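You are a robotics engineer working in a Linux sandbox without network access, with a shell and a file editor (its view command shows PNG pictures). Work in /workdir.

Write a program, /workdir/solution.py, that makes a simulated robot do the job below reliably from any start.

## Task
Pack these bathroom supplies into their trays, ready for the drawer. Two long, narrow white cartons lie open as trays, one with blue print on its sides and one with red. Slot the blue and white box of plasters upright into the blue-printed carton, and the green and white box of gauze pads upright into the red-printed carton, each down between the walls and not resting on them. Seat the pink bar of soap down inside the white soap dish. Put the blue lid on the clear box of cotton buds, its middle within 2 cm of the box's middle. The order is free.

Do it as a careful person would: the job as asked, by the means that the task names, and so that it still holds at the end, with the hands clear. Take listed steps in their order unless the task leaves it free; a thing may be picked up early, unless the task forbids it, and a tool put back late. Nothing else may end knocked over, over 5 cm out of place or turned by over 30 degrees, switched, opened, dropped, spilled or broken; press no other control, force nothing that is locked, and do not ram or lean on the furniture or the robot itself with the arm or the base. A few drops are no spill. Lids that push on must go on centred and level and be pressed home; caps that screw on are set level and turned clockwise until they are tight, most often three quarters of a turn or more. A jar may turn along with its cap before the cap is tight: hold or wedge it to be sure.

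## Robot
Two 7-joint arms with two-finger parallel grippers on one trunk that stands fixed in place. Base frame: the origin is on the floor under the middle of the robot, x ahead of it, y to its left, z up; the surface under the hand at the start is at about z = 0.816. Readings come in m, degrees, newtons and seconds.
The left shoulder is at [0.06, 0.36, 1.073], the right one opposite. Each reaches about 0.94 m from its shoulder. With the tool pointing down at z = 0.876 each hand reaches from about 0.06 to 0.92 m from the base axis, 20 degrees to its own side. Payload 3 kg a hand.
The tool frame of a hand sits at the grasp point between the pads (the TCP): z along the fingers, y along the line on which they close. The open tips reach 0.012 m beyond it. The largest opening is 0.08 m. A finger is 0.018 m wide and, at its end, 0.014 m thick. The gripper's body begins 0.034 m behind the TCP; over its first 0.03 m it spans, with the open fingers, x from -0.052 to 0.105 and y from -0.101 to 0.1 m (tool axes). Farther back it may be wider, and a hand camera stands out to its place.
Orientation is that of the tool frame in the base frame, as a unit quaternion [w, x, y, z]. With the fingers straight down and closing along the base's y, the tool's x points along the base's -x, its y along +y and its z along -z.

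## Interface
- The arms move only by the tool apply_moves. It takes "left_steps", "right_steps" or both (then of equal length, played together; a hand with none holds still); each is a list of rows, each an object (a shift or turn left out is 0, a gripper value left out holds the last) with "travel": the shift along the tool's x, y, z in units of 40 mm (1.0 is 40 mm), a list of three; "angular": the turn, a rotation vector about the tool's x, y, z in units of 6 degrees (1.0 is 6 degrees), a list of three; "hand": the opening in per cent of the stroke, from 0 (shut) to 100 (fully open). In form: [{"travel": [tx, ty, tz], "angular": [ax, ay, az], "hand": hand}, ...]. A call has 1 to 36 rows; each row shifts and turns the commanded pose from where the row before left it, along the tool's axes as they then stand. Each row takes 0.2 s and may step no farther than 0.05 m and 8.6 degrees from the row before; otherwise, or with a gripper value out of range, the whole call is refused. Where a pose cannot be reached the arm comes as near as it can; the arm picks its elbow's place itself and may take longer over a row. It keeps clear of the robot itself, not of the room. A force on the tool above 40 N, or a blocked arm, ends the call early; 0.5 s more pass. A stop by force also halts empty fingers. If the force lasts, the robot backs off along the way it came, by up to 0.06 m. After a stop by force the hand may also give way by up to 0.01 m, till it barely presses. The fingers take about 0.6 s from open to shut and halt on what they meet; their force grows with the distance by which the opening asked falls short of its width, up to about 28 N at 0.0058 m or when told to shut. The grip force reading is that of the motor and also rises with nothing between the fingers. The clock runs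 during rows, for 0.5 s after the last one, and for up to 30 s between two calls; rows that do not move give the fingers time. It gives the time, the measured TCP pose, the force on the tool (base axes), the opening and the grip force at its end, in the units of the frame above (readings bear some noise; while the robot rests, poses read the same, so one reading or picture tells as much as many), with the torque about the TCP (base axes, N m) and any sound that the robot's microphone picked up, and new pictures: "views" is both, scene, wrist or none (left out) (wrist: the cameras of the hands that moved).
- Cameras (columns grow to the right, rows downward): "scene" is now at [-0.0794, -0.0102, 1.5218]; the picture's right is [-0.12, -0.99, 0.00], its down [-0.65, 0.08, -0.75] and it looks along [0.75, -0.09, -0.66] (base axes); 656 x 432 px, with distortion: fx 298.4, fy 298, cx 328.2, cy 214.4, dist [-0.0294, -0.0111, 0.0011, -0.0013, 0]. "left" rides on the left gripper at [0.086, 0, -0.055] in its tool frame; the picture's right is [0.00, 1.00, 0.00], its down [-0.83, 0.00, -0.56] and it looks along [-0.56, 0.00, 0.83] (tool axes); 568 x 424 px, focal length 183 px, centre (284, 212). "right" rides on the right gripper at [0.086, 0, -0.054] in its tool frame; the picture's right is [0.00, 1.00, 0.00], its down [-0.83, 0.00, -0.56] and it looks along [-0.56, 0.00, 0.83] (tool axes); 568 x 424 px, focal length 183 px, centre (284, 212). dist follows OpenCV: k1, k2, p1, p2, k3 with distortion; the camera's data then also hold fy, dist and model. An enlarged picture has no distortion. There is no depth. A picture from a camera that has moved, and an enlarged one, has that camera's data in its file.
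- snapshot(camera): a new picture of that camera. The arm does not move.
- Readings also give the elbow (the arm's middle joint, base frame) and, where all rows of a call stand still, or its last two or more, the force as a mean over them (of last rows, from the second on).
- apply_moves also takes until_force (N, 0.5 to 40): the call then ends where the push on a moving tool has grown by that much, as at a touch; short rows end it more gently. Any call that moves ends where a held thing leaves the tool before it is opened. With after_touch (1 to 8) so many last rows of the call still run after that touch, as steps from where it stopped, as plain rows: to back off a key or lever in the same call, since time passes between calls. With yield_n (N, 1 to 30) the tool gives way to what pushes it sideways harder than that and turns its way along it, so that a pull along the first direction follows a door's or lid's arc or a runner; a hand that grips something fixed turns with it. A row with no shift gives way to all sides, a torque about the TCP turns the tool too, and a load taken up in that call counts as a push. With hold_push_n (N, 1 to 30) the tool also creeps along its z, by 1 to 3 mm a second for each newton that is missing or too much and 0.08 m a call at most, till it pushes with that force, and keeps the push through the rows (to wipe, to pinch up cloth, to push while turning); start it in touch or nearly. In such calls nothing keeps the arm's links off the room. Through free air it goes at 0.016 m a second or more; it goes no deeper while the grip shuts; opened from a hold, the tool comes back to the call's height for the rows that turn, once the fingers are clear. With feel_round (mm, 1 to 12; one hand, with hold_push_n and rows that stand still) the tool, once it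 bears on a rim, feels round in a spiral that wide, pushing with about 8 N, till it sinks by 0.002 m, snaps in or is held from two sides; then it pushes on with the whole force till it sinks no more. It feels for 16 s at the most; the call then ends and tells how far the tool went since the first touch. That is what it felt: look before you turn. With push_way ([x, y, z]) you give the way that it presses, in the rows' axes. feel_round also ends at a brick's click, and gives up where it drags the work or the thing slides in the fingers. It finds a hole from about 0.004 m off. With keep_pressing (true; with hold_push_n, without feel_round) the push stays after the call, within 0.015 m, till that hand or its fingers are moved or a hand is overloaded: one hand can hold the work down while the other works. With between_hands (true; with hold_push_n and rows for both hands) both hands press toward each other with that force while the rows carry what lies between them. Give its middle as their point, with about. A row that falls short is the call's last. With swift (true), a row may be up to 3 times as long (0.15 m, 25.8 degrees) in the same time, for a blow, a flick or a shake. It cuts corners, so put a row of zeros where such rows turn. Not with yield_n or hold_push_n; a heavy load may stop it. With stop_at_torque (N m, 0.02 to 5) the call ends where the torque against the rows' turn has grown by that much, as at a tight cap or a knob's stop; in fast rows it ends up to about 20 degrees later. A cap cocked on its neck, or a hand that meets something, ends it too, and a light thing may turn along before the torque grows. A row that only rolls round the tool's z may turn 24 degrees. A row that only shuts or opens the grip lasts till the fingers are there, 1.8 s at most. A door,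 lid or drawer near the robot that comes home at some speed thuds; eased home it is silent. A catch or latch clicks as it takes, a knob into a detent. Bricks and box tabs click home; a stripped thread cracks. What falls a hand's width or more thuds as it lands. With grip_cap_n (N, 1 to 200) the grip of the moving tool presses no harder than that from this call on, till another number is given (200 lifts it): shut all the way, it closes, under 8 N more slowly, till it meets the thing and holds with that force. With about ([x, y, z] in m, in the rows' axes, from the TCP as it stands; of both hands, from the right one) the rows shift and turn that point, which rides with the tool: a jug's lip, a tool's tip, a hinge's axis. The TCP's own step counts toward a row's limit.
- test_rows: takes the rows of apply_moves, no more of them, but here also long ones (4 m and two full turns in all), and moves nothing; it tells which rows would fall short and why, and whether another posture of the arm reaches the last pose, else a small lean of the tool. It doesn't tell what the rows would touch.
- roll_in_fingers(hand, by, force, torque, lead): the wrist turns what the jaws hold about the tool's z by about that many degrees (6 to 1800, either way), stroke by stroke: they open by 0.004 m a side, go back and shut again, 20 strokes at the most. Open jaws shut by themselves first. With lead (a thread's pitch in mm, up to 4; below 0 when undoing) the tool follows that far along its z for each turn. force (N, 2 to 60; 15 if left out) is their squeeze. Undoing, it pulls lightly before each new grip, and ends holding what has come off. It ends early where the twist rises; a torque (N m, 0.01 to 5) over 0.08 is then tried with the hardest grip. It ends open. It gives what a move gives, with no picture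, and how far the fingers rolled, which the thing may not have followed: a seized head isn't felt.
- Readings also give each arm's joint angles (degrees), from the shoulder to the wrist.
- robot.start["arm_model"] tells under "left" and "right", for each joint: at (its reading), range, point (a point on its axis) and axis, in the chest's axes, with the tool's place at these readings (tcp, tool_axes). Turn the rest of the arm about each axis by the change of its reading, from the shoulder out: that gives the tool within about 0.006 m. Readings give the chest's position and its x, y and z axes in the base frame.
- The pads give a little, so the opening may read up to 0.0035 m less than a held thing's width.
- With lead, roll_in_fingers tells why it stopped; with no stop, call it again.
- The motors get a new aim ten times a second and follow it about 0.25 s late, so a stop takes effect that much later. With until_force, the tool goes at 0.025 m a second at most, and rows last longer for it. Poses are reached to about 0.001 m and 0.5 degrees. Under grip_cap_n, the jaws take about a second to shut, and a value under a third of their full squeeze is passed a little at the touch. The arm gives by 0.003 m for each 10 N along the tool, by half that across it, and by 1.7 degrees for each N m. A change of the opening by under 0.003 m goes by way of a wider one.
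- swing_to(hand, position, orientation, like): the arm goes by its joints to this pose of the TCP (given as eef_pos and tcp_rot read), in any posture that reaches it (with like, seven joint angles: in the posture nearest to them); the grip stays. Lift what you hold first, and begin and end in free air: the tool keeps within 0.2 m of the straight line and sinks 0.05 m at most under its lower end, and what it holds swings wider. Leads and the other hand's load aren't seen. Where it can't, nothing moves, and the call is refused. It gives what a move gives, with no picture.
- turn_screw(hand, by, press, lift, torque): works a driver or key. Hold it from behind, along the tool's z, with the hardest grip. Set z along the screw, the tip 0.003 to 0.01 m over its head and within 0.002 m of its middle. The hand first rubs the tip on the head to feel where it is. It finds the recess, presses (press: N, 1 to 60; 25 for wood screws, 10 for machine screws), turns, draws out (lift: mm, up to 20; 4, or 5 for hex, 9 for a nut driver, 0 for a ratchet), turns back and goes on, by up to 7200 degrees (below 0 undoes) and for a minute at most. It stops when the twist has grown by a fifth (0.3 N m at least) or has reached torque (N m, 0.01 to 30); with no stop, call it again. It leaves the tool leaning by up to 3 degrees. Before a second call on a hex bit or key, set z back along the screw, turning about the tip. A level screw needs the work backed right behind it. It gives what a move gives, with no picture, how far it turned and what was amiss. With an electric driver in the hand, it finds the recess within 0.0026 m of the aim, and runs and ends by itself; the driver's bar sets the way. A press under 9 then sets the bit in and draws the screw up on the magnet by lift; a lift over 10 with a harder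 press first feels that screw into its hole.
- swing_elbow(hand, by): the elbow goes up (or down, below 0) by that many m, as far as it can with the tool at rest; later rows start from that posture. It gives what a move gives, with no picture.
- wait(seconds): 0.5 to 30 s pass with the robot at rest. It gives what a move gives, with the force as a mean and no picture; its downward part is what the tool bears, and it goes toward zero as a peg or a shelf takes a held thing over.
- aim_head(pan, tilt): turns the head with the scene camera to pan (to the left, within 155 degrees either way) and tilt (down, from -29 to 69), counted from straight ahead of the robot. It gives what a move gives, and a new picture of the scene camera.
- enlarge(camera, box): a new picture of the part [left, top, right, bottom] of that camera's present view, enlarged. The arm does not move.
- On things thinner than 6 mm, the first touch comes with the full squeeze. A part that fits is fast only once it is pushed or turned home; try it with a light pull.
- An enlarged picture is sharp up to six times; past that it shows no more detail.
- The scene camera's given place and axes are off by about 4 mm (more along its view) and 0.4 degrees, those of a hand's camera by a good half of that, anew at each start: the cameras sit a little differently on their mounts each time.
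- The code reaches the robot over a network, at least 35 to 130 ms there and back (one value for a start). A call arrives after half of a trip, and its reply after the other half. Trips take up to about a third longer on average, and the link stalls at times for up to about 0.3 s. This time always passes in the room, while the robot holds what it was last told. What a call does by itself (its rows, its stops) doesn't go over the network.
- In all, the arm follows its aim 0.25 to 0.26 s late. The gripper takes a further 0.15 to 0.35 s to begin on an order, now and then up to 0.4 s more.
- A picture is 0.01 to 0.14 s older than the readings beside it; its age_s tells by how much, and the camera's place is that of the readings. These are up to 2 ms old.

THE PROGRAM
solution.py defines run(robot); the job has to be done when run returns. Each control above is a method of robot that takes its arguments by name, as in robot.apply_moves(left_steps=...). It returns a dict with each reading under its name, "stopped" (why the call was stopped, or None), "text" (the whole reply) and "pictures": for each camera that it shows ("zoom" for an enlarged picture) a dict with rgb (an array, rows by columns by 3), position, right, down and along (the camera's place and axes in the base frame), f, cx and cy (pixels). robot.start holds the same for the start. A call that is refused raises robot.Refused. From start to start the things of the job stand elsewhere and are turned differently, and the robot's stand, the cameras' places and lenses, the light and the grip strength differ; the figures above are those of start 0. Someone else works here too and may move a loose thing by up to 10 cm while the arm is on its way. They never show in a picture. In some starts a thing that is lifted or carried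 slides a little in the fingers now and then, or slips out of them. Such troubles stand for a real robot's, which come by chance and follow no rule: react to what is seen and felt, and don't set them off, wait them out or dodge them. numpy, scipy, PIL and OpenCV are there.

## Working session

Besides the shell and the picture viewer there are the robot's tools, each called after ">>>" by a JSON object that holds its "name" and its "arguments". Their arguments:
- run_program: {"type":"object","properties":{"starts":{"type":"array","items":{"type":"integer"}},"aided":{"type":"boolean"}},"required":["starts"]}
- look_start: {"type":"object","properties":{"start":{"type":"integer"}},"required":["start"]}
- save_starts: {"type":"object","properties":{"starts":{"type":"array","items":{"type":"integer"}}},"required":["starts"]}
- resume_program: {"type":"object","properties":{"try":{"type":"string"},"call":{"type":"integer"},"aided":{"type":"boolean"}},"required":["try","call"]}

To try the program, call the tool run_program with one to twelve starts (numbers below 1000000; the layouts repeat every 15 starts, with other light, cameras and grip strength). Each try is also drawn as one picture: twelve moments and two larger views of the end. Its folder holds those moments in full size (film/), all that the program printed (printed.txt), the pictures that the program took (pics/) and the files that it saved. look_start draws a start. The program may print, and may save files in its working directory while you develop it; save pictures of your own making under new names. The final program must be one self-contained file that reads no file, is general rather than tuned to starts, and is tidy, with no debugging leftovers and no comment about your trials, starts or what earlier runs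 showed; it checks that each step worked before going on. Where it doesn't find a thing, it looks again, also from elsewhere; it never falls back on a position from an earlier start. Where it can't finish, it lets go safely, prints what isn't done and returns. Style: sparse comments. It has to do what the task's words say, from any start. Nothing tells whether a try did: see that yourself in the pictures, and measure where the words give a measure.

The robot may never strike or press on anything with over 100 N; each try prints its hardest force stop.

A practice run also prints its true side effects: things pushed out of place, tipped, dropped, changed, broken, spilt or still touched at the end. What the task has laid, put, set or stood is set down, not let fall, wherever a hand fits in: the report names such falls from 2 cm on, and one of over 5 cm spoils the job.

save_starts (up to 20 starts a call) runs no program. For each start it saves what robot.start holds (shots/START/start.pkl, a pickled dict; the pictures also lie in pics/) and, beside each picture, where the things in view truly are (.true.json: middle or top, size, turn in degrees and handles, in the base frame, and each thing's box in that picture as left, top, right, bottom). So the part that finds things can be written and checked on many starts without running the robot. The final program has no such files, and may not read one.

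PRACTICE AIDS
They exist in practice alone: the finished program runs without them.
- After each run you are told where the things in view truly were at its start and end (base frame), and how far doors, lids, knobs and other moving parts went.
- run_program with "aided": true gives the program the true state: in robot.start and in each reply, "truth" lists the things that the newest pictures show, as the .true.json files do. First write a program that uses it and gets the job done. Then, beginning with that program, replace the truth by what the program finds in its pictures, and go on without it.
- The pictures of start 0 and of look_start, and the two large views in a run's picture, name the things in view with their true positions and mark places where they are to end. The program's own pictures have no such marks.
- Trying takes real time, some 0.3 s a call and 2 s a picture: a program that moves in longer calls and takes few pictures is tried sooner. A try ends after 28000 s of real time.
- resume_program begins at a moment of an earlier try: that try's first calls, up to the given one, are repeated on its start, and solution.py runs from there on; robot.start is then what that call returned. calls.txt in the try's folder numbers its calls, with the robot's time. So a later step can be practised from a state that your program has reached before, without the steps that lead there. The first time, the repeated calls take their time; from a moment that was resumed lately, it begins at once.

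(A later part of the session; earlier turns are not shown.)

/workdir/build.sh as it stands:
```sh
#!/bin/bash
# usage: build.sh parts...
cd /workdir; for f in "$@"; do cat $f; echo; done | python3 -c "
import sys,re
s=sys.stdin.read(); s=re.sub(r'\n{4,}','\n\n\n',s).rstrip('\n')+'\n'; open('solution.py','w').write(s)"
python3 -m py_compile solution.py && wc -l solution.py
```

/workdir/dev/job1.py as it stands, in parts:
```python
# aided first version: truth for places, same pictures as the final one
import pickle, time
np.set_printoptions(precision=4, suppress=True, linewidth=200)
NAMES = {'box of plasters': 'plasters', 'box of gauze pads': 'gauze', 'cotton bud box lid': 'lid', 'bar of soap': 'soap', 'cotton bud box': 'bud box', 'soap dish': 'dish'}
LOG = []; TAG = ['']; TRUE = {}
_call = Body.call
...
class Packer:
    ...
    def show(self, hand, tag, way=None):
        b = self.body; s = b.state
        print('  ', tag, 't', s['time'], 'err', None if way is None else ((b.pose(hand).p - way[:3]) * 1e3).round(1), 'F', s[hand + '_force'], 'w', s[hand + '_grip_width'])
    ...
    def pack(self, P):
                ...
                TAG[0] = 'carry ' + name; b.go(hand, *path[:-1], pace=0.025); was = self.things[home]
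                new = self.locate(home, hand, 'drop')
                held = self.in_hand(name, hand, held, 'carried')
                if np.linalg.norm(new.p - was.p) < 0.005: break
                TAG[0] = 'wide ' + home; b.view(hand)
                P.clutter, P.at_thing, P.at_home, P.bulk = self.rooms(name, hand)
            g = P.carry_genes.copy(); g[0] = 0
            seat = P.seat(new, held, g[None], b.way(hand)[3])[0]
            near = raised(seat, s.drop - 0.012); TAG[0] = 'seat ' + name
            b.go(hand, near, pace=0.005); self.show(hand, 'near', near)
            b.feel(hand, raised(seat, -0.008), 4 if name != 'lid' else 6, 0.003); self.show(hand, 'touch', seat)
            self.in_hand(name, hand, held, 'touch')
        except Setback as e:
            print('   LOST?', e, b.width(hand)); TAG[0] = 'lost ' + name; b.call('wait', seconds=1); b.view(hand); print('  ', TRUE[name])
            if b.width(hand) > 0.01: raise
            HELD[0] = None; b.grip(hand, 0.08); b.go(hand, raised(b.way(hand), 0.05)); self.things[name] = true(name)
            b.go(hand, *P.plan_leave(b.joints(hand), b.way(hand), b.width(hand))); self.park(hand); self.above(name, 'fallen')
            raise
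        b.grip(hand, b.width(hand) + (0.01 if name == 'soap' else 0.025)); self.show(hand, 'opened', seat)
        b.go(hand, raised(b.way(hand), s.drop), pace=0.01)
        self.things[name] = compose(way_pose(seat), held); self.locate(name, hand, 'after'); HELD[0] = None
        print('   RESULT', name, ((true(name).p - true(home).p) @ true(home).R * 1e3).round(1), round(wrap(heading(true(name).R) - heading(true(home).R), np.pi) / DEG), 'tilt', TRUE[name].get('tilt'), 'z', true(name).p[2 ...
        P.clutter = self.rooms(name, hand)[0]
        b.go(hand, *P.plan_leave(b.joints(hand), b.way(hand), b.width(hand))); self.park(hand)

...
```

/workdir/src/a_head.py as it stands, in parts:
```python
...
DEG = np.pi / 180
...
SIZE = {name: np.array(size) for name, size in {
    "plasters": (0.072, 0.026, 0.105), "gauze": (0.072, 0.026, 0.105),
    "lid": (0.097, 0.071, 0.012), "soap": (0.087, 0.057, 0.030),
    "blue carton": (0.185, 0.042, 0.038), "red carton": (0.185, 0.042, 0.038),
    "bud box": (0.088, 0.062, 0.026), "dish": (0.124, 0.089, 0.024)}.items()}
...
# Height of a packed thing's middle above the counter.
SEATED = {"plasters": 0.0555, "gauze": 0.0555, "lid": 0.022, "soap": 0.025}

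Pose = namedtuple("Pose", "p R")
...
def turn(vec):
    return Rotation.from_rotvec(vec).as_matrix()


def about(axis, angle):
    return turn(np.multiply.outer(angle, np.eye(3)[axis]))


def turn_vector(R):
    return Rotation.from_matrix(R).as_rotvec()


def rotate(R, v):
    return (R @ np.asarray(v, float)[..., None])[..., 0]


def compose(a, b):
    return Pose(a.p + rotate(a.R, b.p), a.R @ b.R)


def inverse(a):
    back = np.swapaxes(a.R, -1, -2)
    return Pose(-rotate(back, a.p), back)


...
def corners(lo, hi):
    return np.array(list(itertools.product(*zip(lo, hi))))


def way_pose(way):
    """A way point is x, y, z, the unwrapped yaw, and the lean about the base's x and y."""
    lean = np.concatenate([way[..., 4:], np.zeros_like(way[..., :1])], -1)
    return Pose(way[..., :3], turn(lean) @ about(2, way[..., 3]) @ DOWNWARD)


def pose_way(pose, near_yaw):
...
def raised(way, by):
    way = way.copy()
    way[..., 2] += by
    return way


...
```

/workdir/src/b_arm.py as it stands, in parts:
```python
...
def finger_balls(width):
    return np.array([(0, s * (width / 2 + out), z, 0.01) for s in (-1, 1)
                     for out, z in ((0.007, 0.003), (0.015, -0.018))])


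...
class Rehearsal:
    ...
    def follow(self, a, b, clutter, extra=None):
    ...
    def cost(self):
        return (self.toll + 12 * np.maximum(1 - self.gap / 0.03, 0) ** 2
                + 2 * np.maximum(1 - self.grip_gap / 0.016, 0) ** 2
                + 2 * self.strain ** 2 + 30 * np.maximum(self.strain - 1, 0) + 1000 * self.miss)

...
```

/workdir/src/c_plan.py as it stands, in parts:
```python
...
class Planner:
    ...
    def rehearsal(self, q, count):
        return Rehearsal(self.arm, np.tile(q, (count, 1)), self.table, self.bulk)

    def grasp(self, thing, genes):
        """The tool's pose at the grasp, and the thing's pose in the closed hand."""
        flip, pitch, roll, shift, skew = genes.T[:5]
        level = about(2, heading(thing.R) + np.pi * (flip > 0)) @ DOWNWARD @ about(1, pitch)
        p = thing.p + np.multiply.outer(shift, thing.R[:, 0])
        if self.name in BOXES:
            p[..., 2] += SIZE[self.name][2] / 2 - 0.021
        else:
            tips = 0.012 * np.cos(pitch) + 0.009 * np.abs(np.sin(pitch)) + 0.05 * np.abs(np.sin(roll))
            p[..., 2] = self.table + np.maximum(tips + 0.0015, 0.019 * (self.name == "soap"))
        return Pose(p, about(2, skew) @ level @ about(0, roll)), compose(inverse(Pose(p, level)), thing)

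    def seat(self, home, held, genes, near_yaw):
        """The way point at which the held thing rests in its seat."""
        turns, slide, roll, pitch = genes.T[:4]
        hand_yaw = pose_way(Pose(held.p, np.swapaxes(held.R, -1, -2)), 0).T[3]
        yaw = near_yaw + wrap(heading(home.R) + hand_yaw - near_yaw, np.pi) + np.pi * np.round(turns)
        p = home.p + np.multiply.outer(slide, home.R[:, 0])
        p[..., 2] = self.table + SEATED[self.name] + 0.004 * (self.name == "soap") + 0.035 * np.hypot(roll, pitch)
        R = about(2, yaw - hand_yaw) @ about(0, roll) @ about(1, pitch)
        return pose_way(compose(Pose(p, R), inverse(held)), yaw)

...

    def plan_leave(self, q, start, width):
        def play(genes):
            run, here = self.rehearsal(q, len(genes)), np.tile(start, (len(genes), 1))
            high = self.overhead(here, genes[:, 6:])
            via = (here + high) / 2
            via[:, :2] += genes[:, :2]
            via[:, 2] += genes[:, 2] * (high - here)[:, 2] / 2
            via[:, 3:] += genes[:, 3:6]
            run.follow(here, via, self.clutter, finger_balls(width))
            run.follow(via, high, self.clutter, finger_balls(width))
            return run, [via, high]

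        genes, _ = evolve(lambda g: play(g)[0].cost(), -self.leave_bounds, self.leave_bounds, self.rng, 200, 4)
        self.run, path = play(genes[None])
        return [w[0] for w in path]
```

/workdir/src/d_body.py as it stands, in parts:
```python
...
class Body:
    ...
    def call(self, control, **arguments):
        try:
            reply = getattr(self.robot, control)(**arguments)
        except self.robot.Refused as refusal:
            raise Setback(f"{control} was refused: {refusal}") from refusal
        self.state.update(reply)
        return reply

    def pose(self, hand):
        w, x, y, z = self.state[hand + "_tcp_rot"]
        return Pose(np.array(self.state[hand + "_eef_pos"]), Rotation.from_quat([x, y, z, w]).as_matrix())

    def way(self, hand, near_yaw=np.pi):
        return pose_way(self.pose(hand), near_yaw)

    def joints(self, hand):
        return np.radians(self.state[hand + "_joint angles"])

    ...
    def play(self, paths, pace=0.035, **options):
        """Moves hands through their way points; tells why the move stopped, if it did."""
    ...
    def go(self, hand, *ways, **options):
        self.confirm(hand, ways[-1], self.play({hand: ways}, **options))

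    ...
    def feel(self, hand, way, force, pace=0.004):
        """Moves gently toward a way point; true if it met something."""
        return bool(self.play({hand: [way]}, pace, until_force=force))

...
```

View /workdir/view/a.png

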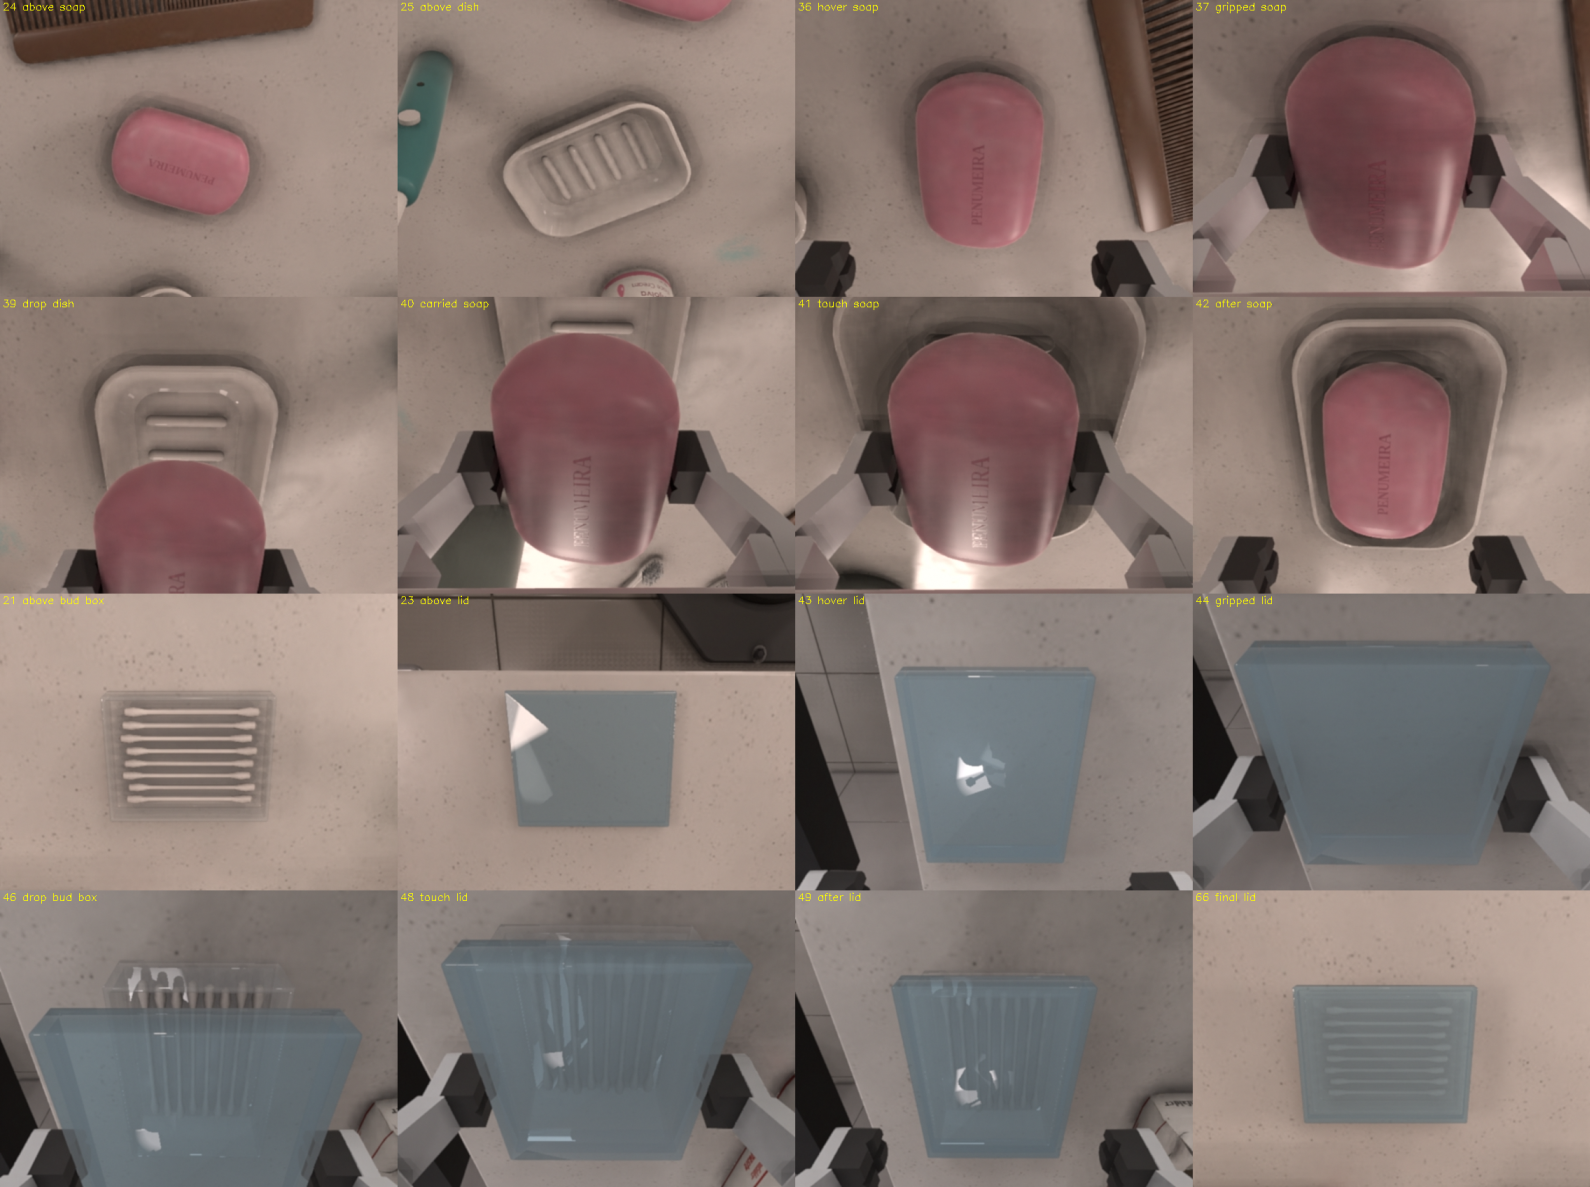

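```bash
cd /workdir; sed -n '88,112p' runs/008_start0/calls.txt | cut -c1-200
cat > dev/x1.py <<'E'
np.set_printoptions(precision=4, suppress=True, linewidth=200)
class B2(Body):
    def __init__(s, robot): s.robot, s.state = robot, dict(robot.start)
def run(robot):
    b = B2(robot); h = 'left'; w0 = b.way(h); print(w0)
    def box():
        T = b.call('snapshot', camera=h)['truth']
        return [(o['centre'], o['yaw'], o['tilt']) for n in ('cotton bud box', 'cotton bud box lid') for o in T if o['name'] == n and 'centre' in o]
    for dx, dy, dyaw in ((0,0,0),(2,0,0),(3,0,0),(-2,0,0),(-3,0,0),(0,2,0),(0,3,0),(0,-2,0),(0,-3,0),(0,0,3),(0,0,5),(4,0,0),(0,5,0)):
        B, L = box(); w = b.way(h, w0[3]); w[:2] += np.array(B[0][:2]) - L[0][:2] + [dx*1e-3, dy*1e-3]; w[3] += (B[1]-L[1]+dyaw) * DEG; w[2] = w0[2]; w[4:] = w0[4:]
        b.go(h, w); b.feel(h, raised(w, -0.035), 6, 0.003); a = b.way(h, w0[3])
        print((dx, dy, dyaw), 'err', ((a - w)[:3] * 1e3).round(1), b.state[h + '_force'], box())
        if (dx, dy, dyaw) == (0, 0, 0):
            b.call('apply_moves', left_steps=[{}] * 10, hold_push_n=18); print('press', ((b.way(h) - w)[:3] * 1e3).round(1), b.state[h + '_force'], box(), b.state['text'][-200:])
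        b.go(h, w, pace=0.01)
E
./build.sh src/a_head.py src/b_arm.py src/c_plan.py src/e_view.py src/d_body.py dev/x1.py
```

```text
88 122.1 s apply_moves
89 122.2 s enlarge
90 123.7 s apply_moves
91 126.5 s apply_moves
92 128.1 s apply_moves
93 128.2 s enlarge
94 129.8 s apply_moves
95 129.8 s enlarge
96 133.4 s apply_moves
97 133.5 s enlarge
98 133.6 s enlarge
99 135.2 s apply_moves
100 137.8 s apply_moves
101 137.9 s enlarge
102 139.5 s apply_moves
103 141.3 s apply_moves
104 141.4 s enlarge
105 144.6 s apply_moves
106 148.0 s swing_to
107 153.3 s apply_moves
108 155.9 s swing_to
109 158.1 s apply_moves
110 158.2 s enlarge
111 159.8 s apply_moves
112 162.6 s apply_moves
695 solution.py
```

>>> {"name": "resume_program", "arguments": {"try": "runs/008_start0", "call": 99, "aided": true}}

```text
start 0: the program crashed; ended at 144 s after 7 calls; force stops 0; side effects: buds lid is still touched; picture: runs/009_start0/film.png
truly, at the start (base frame, m): box of plasters middle [0.396, 0.207, 0.868], turned 69.0 degrees; toothpaste box top [0.47, 0.08, 0.819], turned -90.0 degrees; box of gauze pads middle [0.378, 0.081, 0.868], turned -14.0 degrees; toothpaste box top [0.47, -0.2, 0.819], turned -90.0 degrees; bar of soap middle [0.676, -0.086, 0.831], turned -107.0 degrees; soap dish top [0.824, -0.117, 0.826], turned -63.0 degrees; cotton bud box lid middle [0.325, -0.273, 0.822], turned -90.0 degrees; cotton bud box middle [0.36, -0.08, 0.829], turned -90.0 degrees; toothbrush button middle [0.735, -0.23, 0.906], slid to -0.0 (shut 0.0, open 0.002); electric toothbrush middle [0.75, -0.23, 0.923], turned -90.0 degrees; toothbrush middle [0.58, 0.15, 0.824], turned -95.0 degrees; hairbrush middle [0.596, -0.36, 0.836], turned -96.0 degrees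; toothbrush middle [0.65, 0.16, 0.824], turned -86.0 degrees; toothpaste box middle [0.47, 0.08, 0.835], turned -90.0 degrees; toothpaste box middle [0.47, -0.2, 0.835], turned -90.0 degrees; tumbler middle [0.78, 0.23, 0.862], turned -90.0 degrees
truly, at the end (base frame, m): box of plasters middle [0.396, 0.207, 0.868], turned 69.0 degrees; box of gauze pads middle [0.378, 0.081, 0.868], turned -14.0 degrees; toothpaste box top [0.47, -0.2, 0.819], turned -90.0 degrees; bar of soap middle [0.823, -0.118, 0.84], turned -64.0 degrees; soap dish top [0.817, -0.12, 0.826], turned -62.0 degrees; cotton bud box lid middle [0.359, -0.079, 0.852], turned -90.0 degrees; cotton bud box middle [0.361, -0.08, 0.829], turned -90.0 degrees; cotton bud middle [0.359, -0.079, 0.822], turned -90.0 degrees; cotton bud middle [0.365, -0.08, 0.822], turned -90.0 degrees; cotton bud middle [0.352, -0.082, 0.822], turned -90.0 degrees; cotton bud middle [0.371, -0.082, 0.822], turned -90.0 degrees; cotton bud middle [0.346, -0.08, 0.822], turned -90.0 degrees; cotton bud middle [0.378, -0.079, 0.822], turned -90.0 degrees; cotton bud middle [0.339, -0.079, 0.822], turned -90.0 degrees; cotton bud middle [0.384, -0.08, 0.822], turned -90.0 degrees; toothpaste box middle [0.47, -0.2, 0.835], turned -90.0 degrees
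truly, parts that move: toothbrush button slides from 0 (shut) to 2 (open) mm: -0 at the start, -0 to -0 on the way, -0 at the end; hair dryer switch slides from 0 (shut) to 16 (open) mm: 0 at the start, 0 to 0 on the way, 0 at the end; top supply drawer slides from 0 (shut) to 400 (open) mm: 0 at the start, 0 to 0 on the way, 0 at the end
[ 0.3601 -0.0814  0.8678  1.5736 -0.0028 -0.0028]
(0, 0, 0) err [  0.3  -0.1 -20.4] [-0.5, -0.3, 1.1] [([0.36, -0.08, 0.829], -90.0, 0), ([0.36, -0.08, 0.84], -90.0, 0)]
press [  1.   -1.6 -21.1] [-0.6, 1.5, 17.1] [([0.361, -0.081, 0.829], -90.0, 0), ([0.361, -0.082, 0.84], -90.0, 0)] taken
Traceback (most recent call last):
  File "solution.py", line 695, in run
    b.go(h, w, pace=0.01)
    ~~~~^^^^^^^^^^^^^^^^^
  File "solution.py", line 639, in go
    self.confirm(hand, ways[-1], self.play({hand: ways}, **options))
    ~~~~~~~~~~~~^^^^^^^^^^^^^^^^^^^^^^^^^^^^^^^^^^^^^^^^^^^^^^^^^^^^
  File "solution.py", line 636, in confirm
    raise Setback(f"the {hand} hand did not arrive ({stopped or 'out of reach'})")
<run_path>.Setback: the left hand did not arrive (out of reach)
```

```bash
cd /workdir; sed -i 's/if (dx, dy, dyaw) == (0, 0, 0):/if False:/' dev/x1.py; ./build.sh src/a_head.py src/b_arm.py src/c_plan.py src/e_view.py src/d_body.py dev/x1.py
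```

```text
695 solution.py
```

>>> {"name": "resume_program", "arguments": {"try": "runs/008_start0", "call": 99, "aided": true}}

```text
start 0: the program ran to its end; ended at 198 s after 65 calls; force stops 0; side effects: buds lid is still touched; picture: runs/010_start0/film.png
truly, at the start (base frame, m): box of plasters middle [0.396, 0.207, 0.868], turned 69.0 degrees; toothpaste box top [0.47, 0.08, 0.819], turned -90.0 degrees; box of gauze pads middle [0.378, 0.081, 0.868], turned -14.0 degrees; toothpaste box top [0.47, -0.2, 0.819], turned -90.0 degrees; bar of soap middle [0.676, -0.086, 0.831], turned -107.0 degrees; soap dish top [0.824, -0.117, 0.826], turned -63.0 degrees; cotton bud box lid middle [0.325, -0.273, 0.822], turned -90.0 degrees; cotton bud box middle [0.36, -0.08, 0.829], turned -90.0 degrees; toothbrush button middle [0.735, -0.23, 0.906], slid to -0.0 (shut 0.0, open 0.002); electric toothbrush middle [0.75, -0.23, 0.923], turned -90.0 degrees; toothbrush middle [0.58, 0.15, 0.824], turned -95.0 degrees; hairbrush middle [0.596, -0.36, 0.836], turned -96.0 degrees; toothbrush middle [0.65, 0.16, 0.824], turned -86.0 degrees; toothpaste box middle [0.47, 0.08, 0.835], turned -90.0 degrees; toothpaste box middle [0.47, -0.2, 0.835], turned -90.0 degrees; tumbler middle [0.78, 0.23, 0.862], turned -90.0 degrees
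truly, at the end (base frame, m): box of plasters middle [0.396, 0.207, 0.868], turned 69.0 degrees; box of gauze pads middle [0.378, 0.081, 0.868], turned -14.0 degrees; toothpaste box top [0.47, -0.2, 0.819], turned -90.0 degrees; bar of soap middle [0.823, -0.118, 0.84], turned -64.0 degrees; soap dish top [0.817, -0.12, 0.826], turned -62.0 degrees; cotton bud box lid middle [0.361, -0.076, 0.861], turned -90.0 degrees; cotton bud box middle [0.361, -0.081, 0.829], turned -90.0 degrees; cotton bud middle [0.359, -0.08, 0.822], turned -90.0 degrees; cotton bud middle [0.365, -0.081, 0.822], turned -90.0 degrees; cotton bud middle [0.352, -0.083, 0.822], turned -90.0 degrees; cotton bud middle [0.371, -0.083, 0.822], turned -90.0 degrees; cotton bud middle [0.346, -0.081, 0.822], turned -90.0 degrees; cotton bud middle [0.378, -0.08, 0.822], turned -90.0 degrees; cotton bud middle [0.339, -0.08, 0.822], turned -90.0 degrees; cotton bud middle [0.384, -0.081, 0.822], turned -90.0 degrees; toothpaste box middle [0.47, -0.2, 0.835], turned -90.0 degrees
truly, parts that move: toothbrush button slides from 0 (shut) to 2 (open) mm: -0 at the start, -0 to -0 on the way, -0 at the end
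[ 0.3601 -0.0814  0.8678  1.5736 -0.0028 -0.0028]
(0, 0, 0) err [  0.3  -0.1 -20.4] [-0.5, -0.3, 1.1] [([0.36, -0.08, 0.829], -90.0, 0), ([0.36, -0.08, 0.84], -90.0, 0)]
(2, 0, 0) err [  0.5   1.  -12.3] [0.4, -0.3, 0.6] [([0.36, -0.08, 0.829], -90.0, 0), ([0.362, -0.079, 0.848], -90.0, 0)]
(3, 0, 0) err [  0.3   0.7 -12.6] [0.0, -0.2, 1.6] [([0.36, -0.08, 0.829], -90.0, 0), ([0.363, -0.079, 0.848], -90.0, 0)]
(-2, 0, 0) err [  1.1  -0.7 -13.8] [0.7, 0.1, -0.2] [([0.36, -0.08, 0.829], -90.0, 0), ([0.359, -0.081, 0.847], -90.0, 1)]
(-3, 0, 0) err [  0.3   0.  -12.9] [-0.5, -0.2, 1.4] [([0.36, -0.08, 0.829], -90.0, 0), ([0.357, -0.08, 0.848], -90.0, 0)]
(0, 2, 0) err [  0.4  -0.7 -13.6] [-0.5, -0.4, -0.1] [([0.36, -0.08, 0.829], -90.0, 0), ([0.36, -0.079, 0.847], -90.0, 1)]
(0, 3, 0) err [  0.   -0.9 -14.2] [0.5, 0.1, 0.6] [([0.36, -0.081, 0.829], -90.0, 0), ([0.36, -0.078, 0.846], -90.0, 2)]
(0, -2, 0) err [  0.3  -0.4 -12.2] [-0.7, -0.1, -0.1] [([0.36, -0.081, 0.829], -90.0, 0), ([0.361, -0.084, 0.848], -90.0, 0)]
(0, -3, 0) err [ -0.1   0.5 -13.2] [-0.2, 0.1, 0.9] [([0.36, -0.081, 0.829], -90.0, 0), ([0.36, -0.084, 0.848], -90.0, 0)]
(0, 0, 3) err [ -0.3  -0.3 -12.9] [0.4, 0.4, 0.7] [([0.36, -0.081, 0.829], -90.0, 0), ([0.36, -0.081, 0.848], -87.0, 0)]
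(0, 0, 5) err [  0.9  -0.9 -12.9] [0.8, -0.7, 1.5] [([0.361, -0.081, 0.829], -90.0, 0), ([0.361, -0.083, 0.848], -85.0, 0)]
(4, 0, 0) err [  0.3  -0.5 -13. ] [0.2, 0.1, 1.1] [([0.361, -0.081, 0.829], -90.0, 0), ([0.365, -0.082, 0.848], -90.0, 0)]
(0, 5, 0) err [  0.5  -0.6 -12.5] [0.2, -0.1, 0.5] [([0.361, -0.081, 0.829], -90.0, 0), ([0.362, -0.077, 0.848], -90.0, 0)]
```

```bash
cd /workdir; cat > dev/x1.py <<'E'
np.set_printoptions(precision=4, suppress=True, linewidth=200)
class B2(Body):
    def __init__(s, robot): s.robot, s.state = robot, dict(robot.start)
def run(robot):
    b = B2(robot); h = 'left'; w0 = b.way(h); print(w0)
    def box():
        T = b.call('snapshot', camera=h)['truth']
        return [(o['centre'], o['yaw'], o['tilt']) for n in ('cotton bud box', 'cotton bud box lid') for o in T if o['name'] == n and 'centre' in o]
    for dx, dy, dyaw in ((2,0,0),(-3,0,0),(0,2,0),(0,-3,0),(2,2,0),(0,0,2),(-2,1,1.5),(1,-2,-1),(0,0,3.5)):
        B, L = box(); w = b.way(h, w0[3]); w[:2] += np.array(B[0][:2]) - L[0][:2] + [dx*1e-3, dy*1e-3]; w[3] += (B[1]-L[1]+dyaw) * DEG; w[2] = w0[2]; w[4:] = w0[4:]
        b.go(h, w); b.feel(h, raised(w, -0.035), 4, 0.003); a = b.way(h, w0[3])
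        print((dx, dy, dyaw), 'err', ((a - w)[:3] * 1e3).round(1), box()); t = b.state['time']
        r = b.call('apply_moves', left_steps=[{}] * 4, hold_push_n=8, feel_round=5); print('   feel', round(r['time'] - t), ((b.way(h) - w)[:3] * 1e3).round(1), b.state[h + '_force'], r['stopped'], r['text'][:260].split('time')[0], box())
        b.play({h: [w]}, pace=0.01); b.play({h: [w]}, pace=0.01)
E
./build.sh src/a_head.py src/b_arm.py src/c_plan.py src/e_view.py src/d_body.py dev/x1.py
```

```text
694 solution.py
```

>>> {"name": "resume_program", "arguments": {"try": "runs/008_start0", "call": 99, "aided": true}}

```text
start 0: the program ran to its end; ended at 298 s after 72 calls; force stops 0; side effects: buds lid is still touched; picture: runs/011_start0/film.png
truly, at the start (base frame, m): box of plasters middle [0.396, 0.207, 0.868], turned 69.0 degrees; toothpaste box top [0.47, 0.08, 0.819], turned -90.0 degrees; box of gauze pads middle [0.378, 0.081, 0.868], turned -14.0 degrees; toothpaste box top [0.47, -0.2, 0.819], turned -90.0 degrees; bar of soap middle [0.676, -0.086, 0.831], turned -107.0 degrees; soap dish top [0.824, -0.117, 0.826], turned -63.0 degrees; cotton bud box lid middle [0.325, -0.273, 0.822], turned -90.0 degrees; cotton bud box middle [0.36, -0.08, 0.829], turned -90.0 degrees; toothbrush button middle [0.735, -0.23, 0.906], slid to -0.0 (shut 0.0, open 0.002); electric toothbrush middle [0.75, -0.23, 0.923], turned -90.0 degrees; toothbrush middle [0.58, 0.15, 0.824], turned -95.0 degrees; hairbrush middle [0.596, -0.36, 0.836], turned -96.0 degrees; toothbrush middle [0.65, 0.16, 0.824], turned -86.0 degrees; toothpaste box middle [0.47, 0.08, 0.835], turned -90.0 degrees; toothpaste box middle [0.47, -0.2, 0.835],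 turned -90.0 degrees; tumbler middle [0.78, 0.23, 0.862], turned -90.0 degrees
truly, at the end (base frame, m): box of plasters middle [0.396, 0.207, 0.868], turned 69.0 degrees; box of gauze pads middle [0.378, 0.081, 0.868], turned -14.0 degrees; toothpaste box top [0.47, -0.2, 0.819], turned -90.0 degrees; bar of soap middle [0.823, -0.118, 0.84], turned -64.0 degrees; soap dish top [0.817, -0.12, 0.826], turned -62.0 degrees; cotton bud box lid middle [0.367, -0.1, 0.864], turned -82.0 degrees; cotton bud box middle [0.37, -0.095, 0.829], turned -82.0 degrees; cotton bud middle [0.362, -0.097, 0.822], turned -82.0 degrees; cotton bud middle [0.368, -0.093, 0.822], turned -82.0 degrees; cotton bud middle [0.374, -0.094, 0.822], turned -82.0 degrees; cotton bud middle [0.356, -0.096, 0.822], turned -82.0 degrees; cotton bud middle [0.383, -0.095, 0.822], turned -82.0 degrees; cotton bud middle [0.349, -0.096, 0.822], turned -82.0 degrees; cotton bud middle [0.388, -0.091, 0.822], turned -82.0 degrees; cotton bud middle [0.395, -0.092, 0.822], turned -83.0 degrees; toothpaste box middle [0.47, -0.2, 0.835], turned -90.0 degrees
truly, parts that move: toothbrush button slides from 0 (shut) to 2 (open) mm: -0 at the start, -0 to -0 on the way, -0 at the end
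sank and bears again, or is held from two sides; the commanded pose is now the measured one  [([0.36, -0.082, 0.829], -89.0, 0), ([0.36, -0.082, 0.84], -89.0, 0)]
(-3, 0, 0) err [ -0.8   0.2 -12.9] [([0.36, -0.082, 0.829], -89.0, 0), ([0.356, -0.082, 0.848], -89.0, 0)]
   feel 8 [  2.6   1.8 -21.1] [0.3, -0.3, 1.7] stopped in row 4 (left hand): it sank and bears again, or is held from two sides; the commanded pose is now the measured one  [([0.36, -0.081, 0.829], -89.0, 0), ([0.36, -0.081, 0.84], -88.0, 0)]
(0, 2, 0) err [  0.3  -0.2 -12.9] [([0.36, -0.081, 0.829], -88.0, 0), ([0.36, -0.08, 0.848], -89.0, 0)]
   feel 17 [ -0.2   4.5 -18.3] [-1.9, -0.4, 7.2] None  [([0.361, -0.089, 0.829], -89.0, 0), ([0.36, -0.075, 0.843], -89.0, 6)]
(0, -3, 0) err [  0.1   0.1 -11.3] [([0.361, -0.089, 0.829], -89.0, 0), ([0.361, -0.091, 0.85], -89.0, 2)]
   feel 6 [  1.    1.4 -21.7] [0.8, 0.5, 0.5] stopped in row 4 (left hand): it sank and bears again, or is held from two sides; the commanded pose is now the measured one  [([0.364, -0.089, 0.829], -89.0, 0), ([0.362, -0.09, 0.84], -89.0, 0)]
(2, 2, 0) err [  0.9  -0.5 -12.9] [([0.364, -0.089, 0.829], -89.0, 0), ([0.367, -0.087, 0.849], -89.0, 1)]
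   feel 17 [ -4.7  -3.2 -18.6] [0.6, -1.2, 7.0] None  [([0.362, -0.1, 0.829], -89.0, 0), ([0.361, -0.09, 0.843], -89.0, 6)]
(0, 0, 2) err [ -0.3   0.2 -10.2] [([0.362, -0.1, 0.829], -89.0, 1), ([0.361, -0.099, 0.851], -87.0, 5)]
   feel 15 [  3.6   3.7 -22.6] [0.3, -0.3, 1.3] stopped in row 4 (left hand): it sank and bears again, or is held from two sides; the commanded pose is now the measured one  [([0.366, -0.096, 0.829], -88.0, 0), ([0.365, -0.096, 0.84], -89.0, 0)]
(-2, 1, 1.5) err [  0.4  -0.1 -14. ] [([0.365, -0.096, 0.829], -89.0, 0), ([0.363, -0.094, 0.848], -87.0, 2)]
   feel 17 [  7.   -3.4 -19. ] [2.3, 1.4, 7.8] None  [([0.37, -0.101, 0.829], -88.0, 0), ([0.37, -0.098, 0.844], -87.0, 5)]
(1, -2, -1) err [ -0.7  -0.2 -11.7] [([0.367, -0.101, 0.829], -86.0, 0), ([0.368, -0.103, 0.851], -87.0, 3)]
   feel 5 [ -0.5  -0.8 -19.2] [-0.2, -0.5, 0.8] stopped in row 4 (left hand): it sank and bears again, or is held from two sides; the commanded pose is now the measured one  [([0.367, -0.1, 0.829], -86.0, 0), ([0.368, -0.103, 0.844], -87.0, 5)]
(0, 0, 3.5) err [  0.7  -0.1 -14.5] [([0.367, -0.101, 0.829], -86.0, 0), ([0.367, -0.101, 0.848], -82.0, 1)]
   feel 17 [ -0.1   5.1 -17.1] [-1.2, -1.1, 7.7] None  [([0.37, -0.095, 0.831], -83.0, 4), ([0.367, -0.095, 0.846], -81.0, 3)]
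```

```bash
cd /workdir; cat > dev/x1.py <<'E'
np.set_printoptions(precision=4, suppress=True, linewidth=200)
class B2(Body):
    def __init__(s, robot): s.robot, s.state = robot, dict(robot.start)
def run(robot):
    b = B2(robot); h = 'left'; w0 = b.way(h); print(w0)
    def box():
        T = b.call('snapshot', camera=h)['truth']
        return [(o['centre'], o['yaw'], o['tilt']) for n in ('cotton bud box', 'cotton bud box lid') for o in T if o['name'] == n and 'centre' in o]
    B, L = box(); held = compose(inverse(b.pose(h)), Pose(np.array(L[0]), about(2, L[1] * DEG)))
    for k, (dx, dy, dyaw) in enumerate(((0,0,0),(2,0,0),(-2.5,0,0),(0,2,0),(0,-2.5,0),(2,2,0),(0,0,2),(-2,1,1.5),(1,-2,-1),(-2,-2,-2),(0,0,3.5),(2,-2,2),(3,3,-3))):
        B, L = box(); home = Pose(np.array([B[0][0] + dx * 1e-3, B[0][1] + dy * 1e-3, 0.842]), about(2, (B[1] + dyaw) * DEG))
        s = np.array([(1, 1, 1), (-1, -1, 1), (1, -1, 1), (-1, 1, 1)][k % 4])
        c = np.array([0.044, 0.031, -0.006]) * s; T = about(1, s[0] * 6 * DEG) @ about(0, -s[1] * 7 * DEG)
        def at(out, z, R):
            return pose_way(compose(compose(home, Pose(c * [1, 1, 0] + s * [out, out, z] - R @ c, R)), inverse(held)), w0[3])
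        b.go(h, at(0.005, 0.008, T), pace=0.005)
        r = b.play({h: [at(0.005, -0.0045, T), at(-0.003, -0.0045, T), at(-0.0025, -0.0045, turn(turn_vector(T) / 2)), at(-0.002, -0.0045, np.eye(3))]}, 0.002, until_force=4)
        m = b.pose(h).p[2] - at(0, -0.008, np.eye(3))[2]
        w = b.way(h, w0[3]); b.feel(h, raised(w, -0.012), 4, 0.002)
        print((dx, dy, dyaw), bool(r), round(m * 1e3, 1), round((b.pose(h).p[2] - at(0, -0.008, np.eye(3))[2]) * 1e3, 1), B[:2], box())
        b.go(h, raised(b.way(h, w0[3]), 0.025), pace=0.005)
E
./build.sh src/a_head.py src/b_arm.py src/c_plan.py src/e_view.py src/d_body.py dev/x1.py
```

```text
701 solution.py
```

>>> {"name": "resume_program", "arguments": {"try": "runs/008_start0", "call": 99, "aided": true}}

```text
start 0: the program ran to its end; ended at 265 s after 79 calls; force stops 0; side effects: buds lid is still touched; picture: runs/012_start0/film.png
truly, at the start (base frame, m): box of plasters middle [0.396, 0.207, 0.868], turned 69.0 degrees; toothpaste box top [0.47, 0.08, 0.819], turned -90.0 degrees; box of gauze pads middle [0.378, 0.081, 0.868], turned -14.0 degrees; toothpaste box top [0.47, -0.2, 0.819], turned -90.0 degrees; bar of soap middle [0.676, -0.086, 0.831], turned -107.0 degrees; soap dish top [0.824, -0.117, 0.826], turned -63.0 degrees; cotton bud box lid middle [0.325, -0.273, 0.822], turned -90.0 degrees; cotton bud box middle [0.36, -0.08, 0.829], turned -90.0 degrees; toothbrush button middle [0.735, -0.23, 0.906], slid to -0.0 (shut 0.0, open 0.002); electric toothbrush middle [0.75, -0.23, 0.923], turned -90.0 degrees; toothbrush middle [0.58, 0.15, 0.824], turned -95.0 degrees; hairbrush middle [0.596, -0.36, 0.836], turned -96.0 degrees; toothbrush middle [0.65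, 0.16, 0.824], turned -86.0 degrees; toothpaste box middle [0.47, 0.08, 0.835], turned -90.0 degrees; toothpaste box middle [0.47, -0.2, 0.835], turned -90.0 degrees; tumbler middle [0.78, 0.23, 0.862], turned -90.0 degrees
truly, at the end (base frame, m): box of plasters middle [0.396, 0.207, 0.868], turned 69.0 degrees; box of gauze pads middle [0.378, 0.081, 0.868], turned -14.0 degrees; toothpaste box top [0.47, -0.2, 0.819], turned -90.0 degrees; bar of soap middle [0.823, -0.118, 0.84], turned -64.0 degrees; soap dish top [0.817, -0.12, 0.826], turned -62.0 degrees; cotton bud box lid middle [0.365, -0.08, 0.873], turned -87.0 degrees; cotton bud box middle [0.362, -0.081, 0.829], turned -87.0 degrees; cotton bud middle [0.367, -0.08, 0.822], turned -87.0 degrees; cotton bud middle [0.36, -0.079, 0.822], turned -87.0 degrees; cotton bud middle [0.373, -0.081, 0.822], turned -87.0 degrees; cotton bud middle [0.354, -0.083, 0.822], turned -87.0 degrees; cotton bud middle [0.38, -0.078, 0.822], turned -87.0 degrees; cotton bud middle [0.347, -0.081, 0.822], turned -87.0 degrees; cotton bud middle [0.386, -0.079, 0.822], turned -87.0 degrees; cotton bud middle [0.341, -0.08, 0.822], turned -87.0 degrees; toothpaste box middle [0.47, -0.2, 0.835], turned -90.0 degrees
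truly, parts that move: toothbrush button slides from 0 (shut) to 2 (open) mm: -0 at the start, -0 to -0 on the way, -0 at the end
[ 0.3601 -0.0814  0.8678  1.5736 -0.0028 -0.0028]
(0, 0, 0) False 3.4 0.5 ([0.36, -0.08, 0.829], -90.0) [([0.358, -0.078, 0.829], -90.0, 0), ([0.358, -0.078, 0.84], -89.0, 0)]
(2, 0, 0) False 3.2 0.8 ([0.358, -0.078, 0.829], -90.0) [([0.362, -0.08, 0.829], -90.0, 0), ([0.362, -0.081, 0.84], -90.0, 0)]
(-2.5, 0, 0) False 1.7 0.4 ([0.362, -0.08, 0.829], -90.0) [([0.362, -0.079, 0.829], -90.0, 0), ([0.361, -0.078, 0.84], -90.0, 0)]
(0, 2, 0) False 4.3 0.5 ([0.362, -0.079, 0.829], -90.0) [([0.36, -0.079, 0.829], -90.0, 0), ([0.36, -0.079, 0.84], -90.0, 0)]
(0, -2.5, 0) False 2.9 0.3 ([0.36, -0.079, 0.829], -90.0) [([0.359, -0.079, 0.829], -90.0, 0), ([0.358, -0.079, 0.84], -90.0, 0)]
(2, 2, 0) False 4.0 0.9 ([0.359, -0.079, 0.829], -90.0) [([0.363, -0.079, 0.829], -90.0, 0), ([0.362, -0.078, 0.84], -90.0, 1)]
(0, 0, 2) False 3.1 0.7 ([0.363, -0.079, 0.829], -90.0) [([0.365, -0.078, 0.829], -88.0, 0), ([0.365, -0.077, 0.84], -88.0, 0)]
(-2, 1, 1.5) False 3.4 0.7 ([0.365, -0.078, 0.829], -88.0) [([0.362, -0.08, 0.829], -86.0, 0), ([0.362, -0.08, 0.84], -86.0, 0)]
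(1, -2, -1) False 3.2 1.3 ([0.362, -0.08, 0.829], -86.0) [([0.361, -0.08, 0.829], -87.0, 0), ([0.361, -0.08, 0.84], -87.0, 0)]
(-2, -2, -2) False 3.4 1.6 ([0.361, -0.08, 0.829], -87.0) [([0.362, -0.083, 0.829], -89.0, 0), ([0.361, -0.083, 0.84], -89.0, 0)]
(0, 0, 3.5) False 3.4 1.5 ([0.362, -0.083, 0.829], -89.0) [([0.364, -0.081, 0.829], -86.0, 0), ([0.363, -0.081, 0.84], -85.0, 0)]
(2, -2, 2) False 4.0 1.6 ([0.364, -0.081, 0.829], -86.0) [([0.364, -0.084, 0.829], -84.0, 0), ([0.364, -0.084, 0.84], -84.0, 0)]
(3, 3, -3) True 9.4 9.4 ([0.364, -0.084, 0.829], -84.0) [([0.363, -0.081, 0.829], -87.0, 0), ([0.365, -0.081, 0.848], -87.0, 3)]
```

```bash
cd /workdir; cat runs/012_start0/printed.txt | head -5
```

```text
[ 0.3601 -0.0814  0.8678  1.5736 -0.0028 -0.0028]
(0, 0, 0) False 3.4 0.5 ([0.36, -0.08, 0.829], -90.0) [([0.358, -0.078, 0.829], -90.0, 0), ([0.358, -0.078, 0.84], -89.0, 0)]
(2, 0, 0) False 3.2 0.8 ([0.358, -0.078, 0.829], -90.0) [([0.362, -0.08, 0.829], -90.0, 0), ([0.362, -0.081, 0.84], -90.0, 0)]
(-2.5, 0, 0) False 1.7 0.4 ([0.362, -0.08, 0.829], -90.0) [([0.362, -0.079, 0.829], -90.0, 0), ([0.361, -0.078, 0.84], -90.0, 0)]
(0, 2, 0) False 4.3 0.5 ([0.362, -0.079, 0.829], -90.0) [([0.36, -0.079, 0.829], -90.0, 0), ([0.36, -0.079, 0.84], -90.0, 0)]
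```

```bash
cd /workdir; python3 - <<'E'
import re
s=open('src/a_head.py').read()
s=s.replace('"lid": 0.022, "soap": 0.025}','"lid": 0.024, "soap": 0.024}')
open('src/a_head.py','w').write(s)
s=open('src/c_plan.py').read()
s=s.replace('0.019 * (self.name == "soap")','0.021 * (self.name == "soap")').replace('0.004 * (self.name == "soap")','0.008 * (self.name == "soap")')
s=s.replace('''    def plan_leave(''','''    def plan_hook(self, q, start, held, seat):
        """The lid fits snugly: hook one corner over the box, draw the box into it, then level the lid."""
        signs = corners((-1, -1, 1), (1, 1, 1))[::2]
        corner, tilt = signs * [0.044, 0.031, -0.006], signs[:, [1, 0, 2]] * [-7 * DEG, 6 * DEG, 0]
        run, path = self.rehearsal(q, len(signs)), [np.tile(start, (len(signs), 1))]
        for out, up, share in ((0.005, 0.016, 1), (0.005, 0.0035, 1), (-0.003, 0.0035, 1), (-0.002, 0.0035, 0)):
            R = turn(tilt * share)
            lid = compose(compose(way_pose(seat), held), Pose(corner + signs * [out, out, up] - rotate(R, corner), R))
            path.append(pose_way(compose(lid, inverse(held)), seat[3]))
            run.follow(path[-2], path[-1], self.at_home, finger_balls(SIZE["lid"][1]))
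        return [ways[run.cost().argmin()] for ways in path[1:]]

    def plan_leave(''')
open('src/c_plan.py','w').write(s)
s=open('dev/job1.py').read()
s=s.replace('''            near = raised(seat, s.drop - 0.012); TAG[0] = 'seat ' + name
            b.go(hand, near, pace=0.005); self.show(hand, 'near', near)
            b.feel(hand, raised(seat, -0.008), 4 if name != 'lid' else 6, 0.003); self.show(hand, 'touch', seat)
''','''            near = raised(seat, s.drop - 0.012); TAG[0] = 'seat ' + name
            if name == 'lid':
                near, *hook = P.plan_hook(b.joints(hand), b.way(hand, seat[3]), held, seat)
                b.go(hand, near, pace=0.005)
                if not b.play({hand: hook}, 0.002, until_force=4): b.feel(hand, raised(hook[-1], -0.01), 5, 0.002)
            else:
                b.go(hand, near, pace=0.005); self.show(hand, 'near', near)
                b.feel(hand, raised(seat, -0.008 * (name != 'soap')), 3.5, 0.003)
            self.show(hand, 'touch', seat)
''')
s=s.replace("import pickle, time\n","import pickle, time\nOUT = open('out.txt', 'w')\ndef print(*a, _p=print): _p(*a, file=OUT, flush=True)\n")
open('dev/job1.py','w').write(s)
E
./build.sh src/a_head.py src/b_arm.py src/c_plan.py src/e_view.py src/d_body.py dev/job1.py
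```

```text
884 solution.py
```

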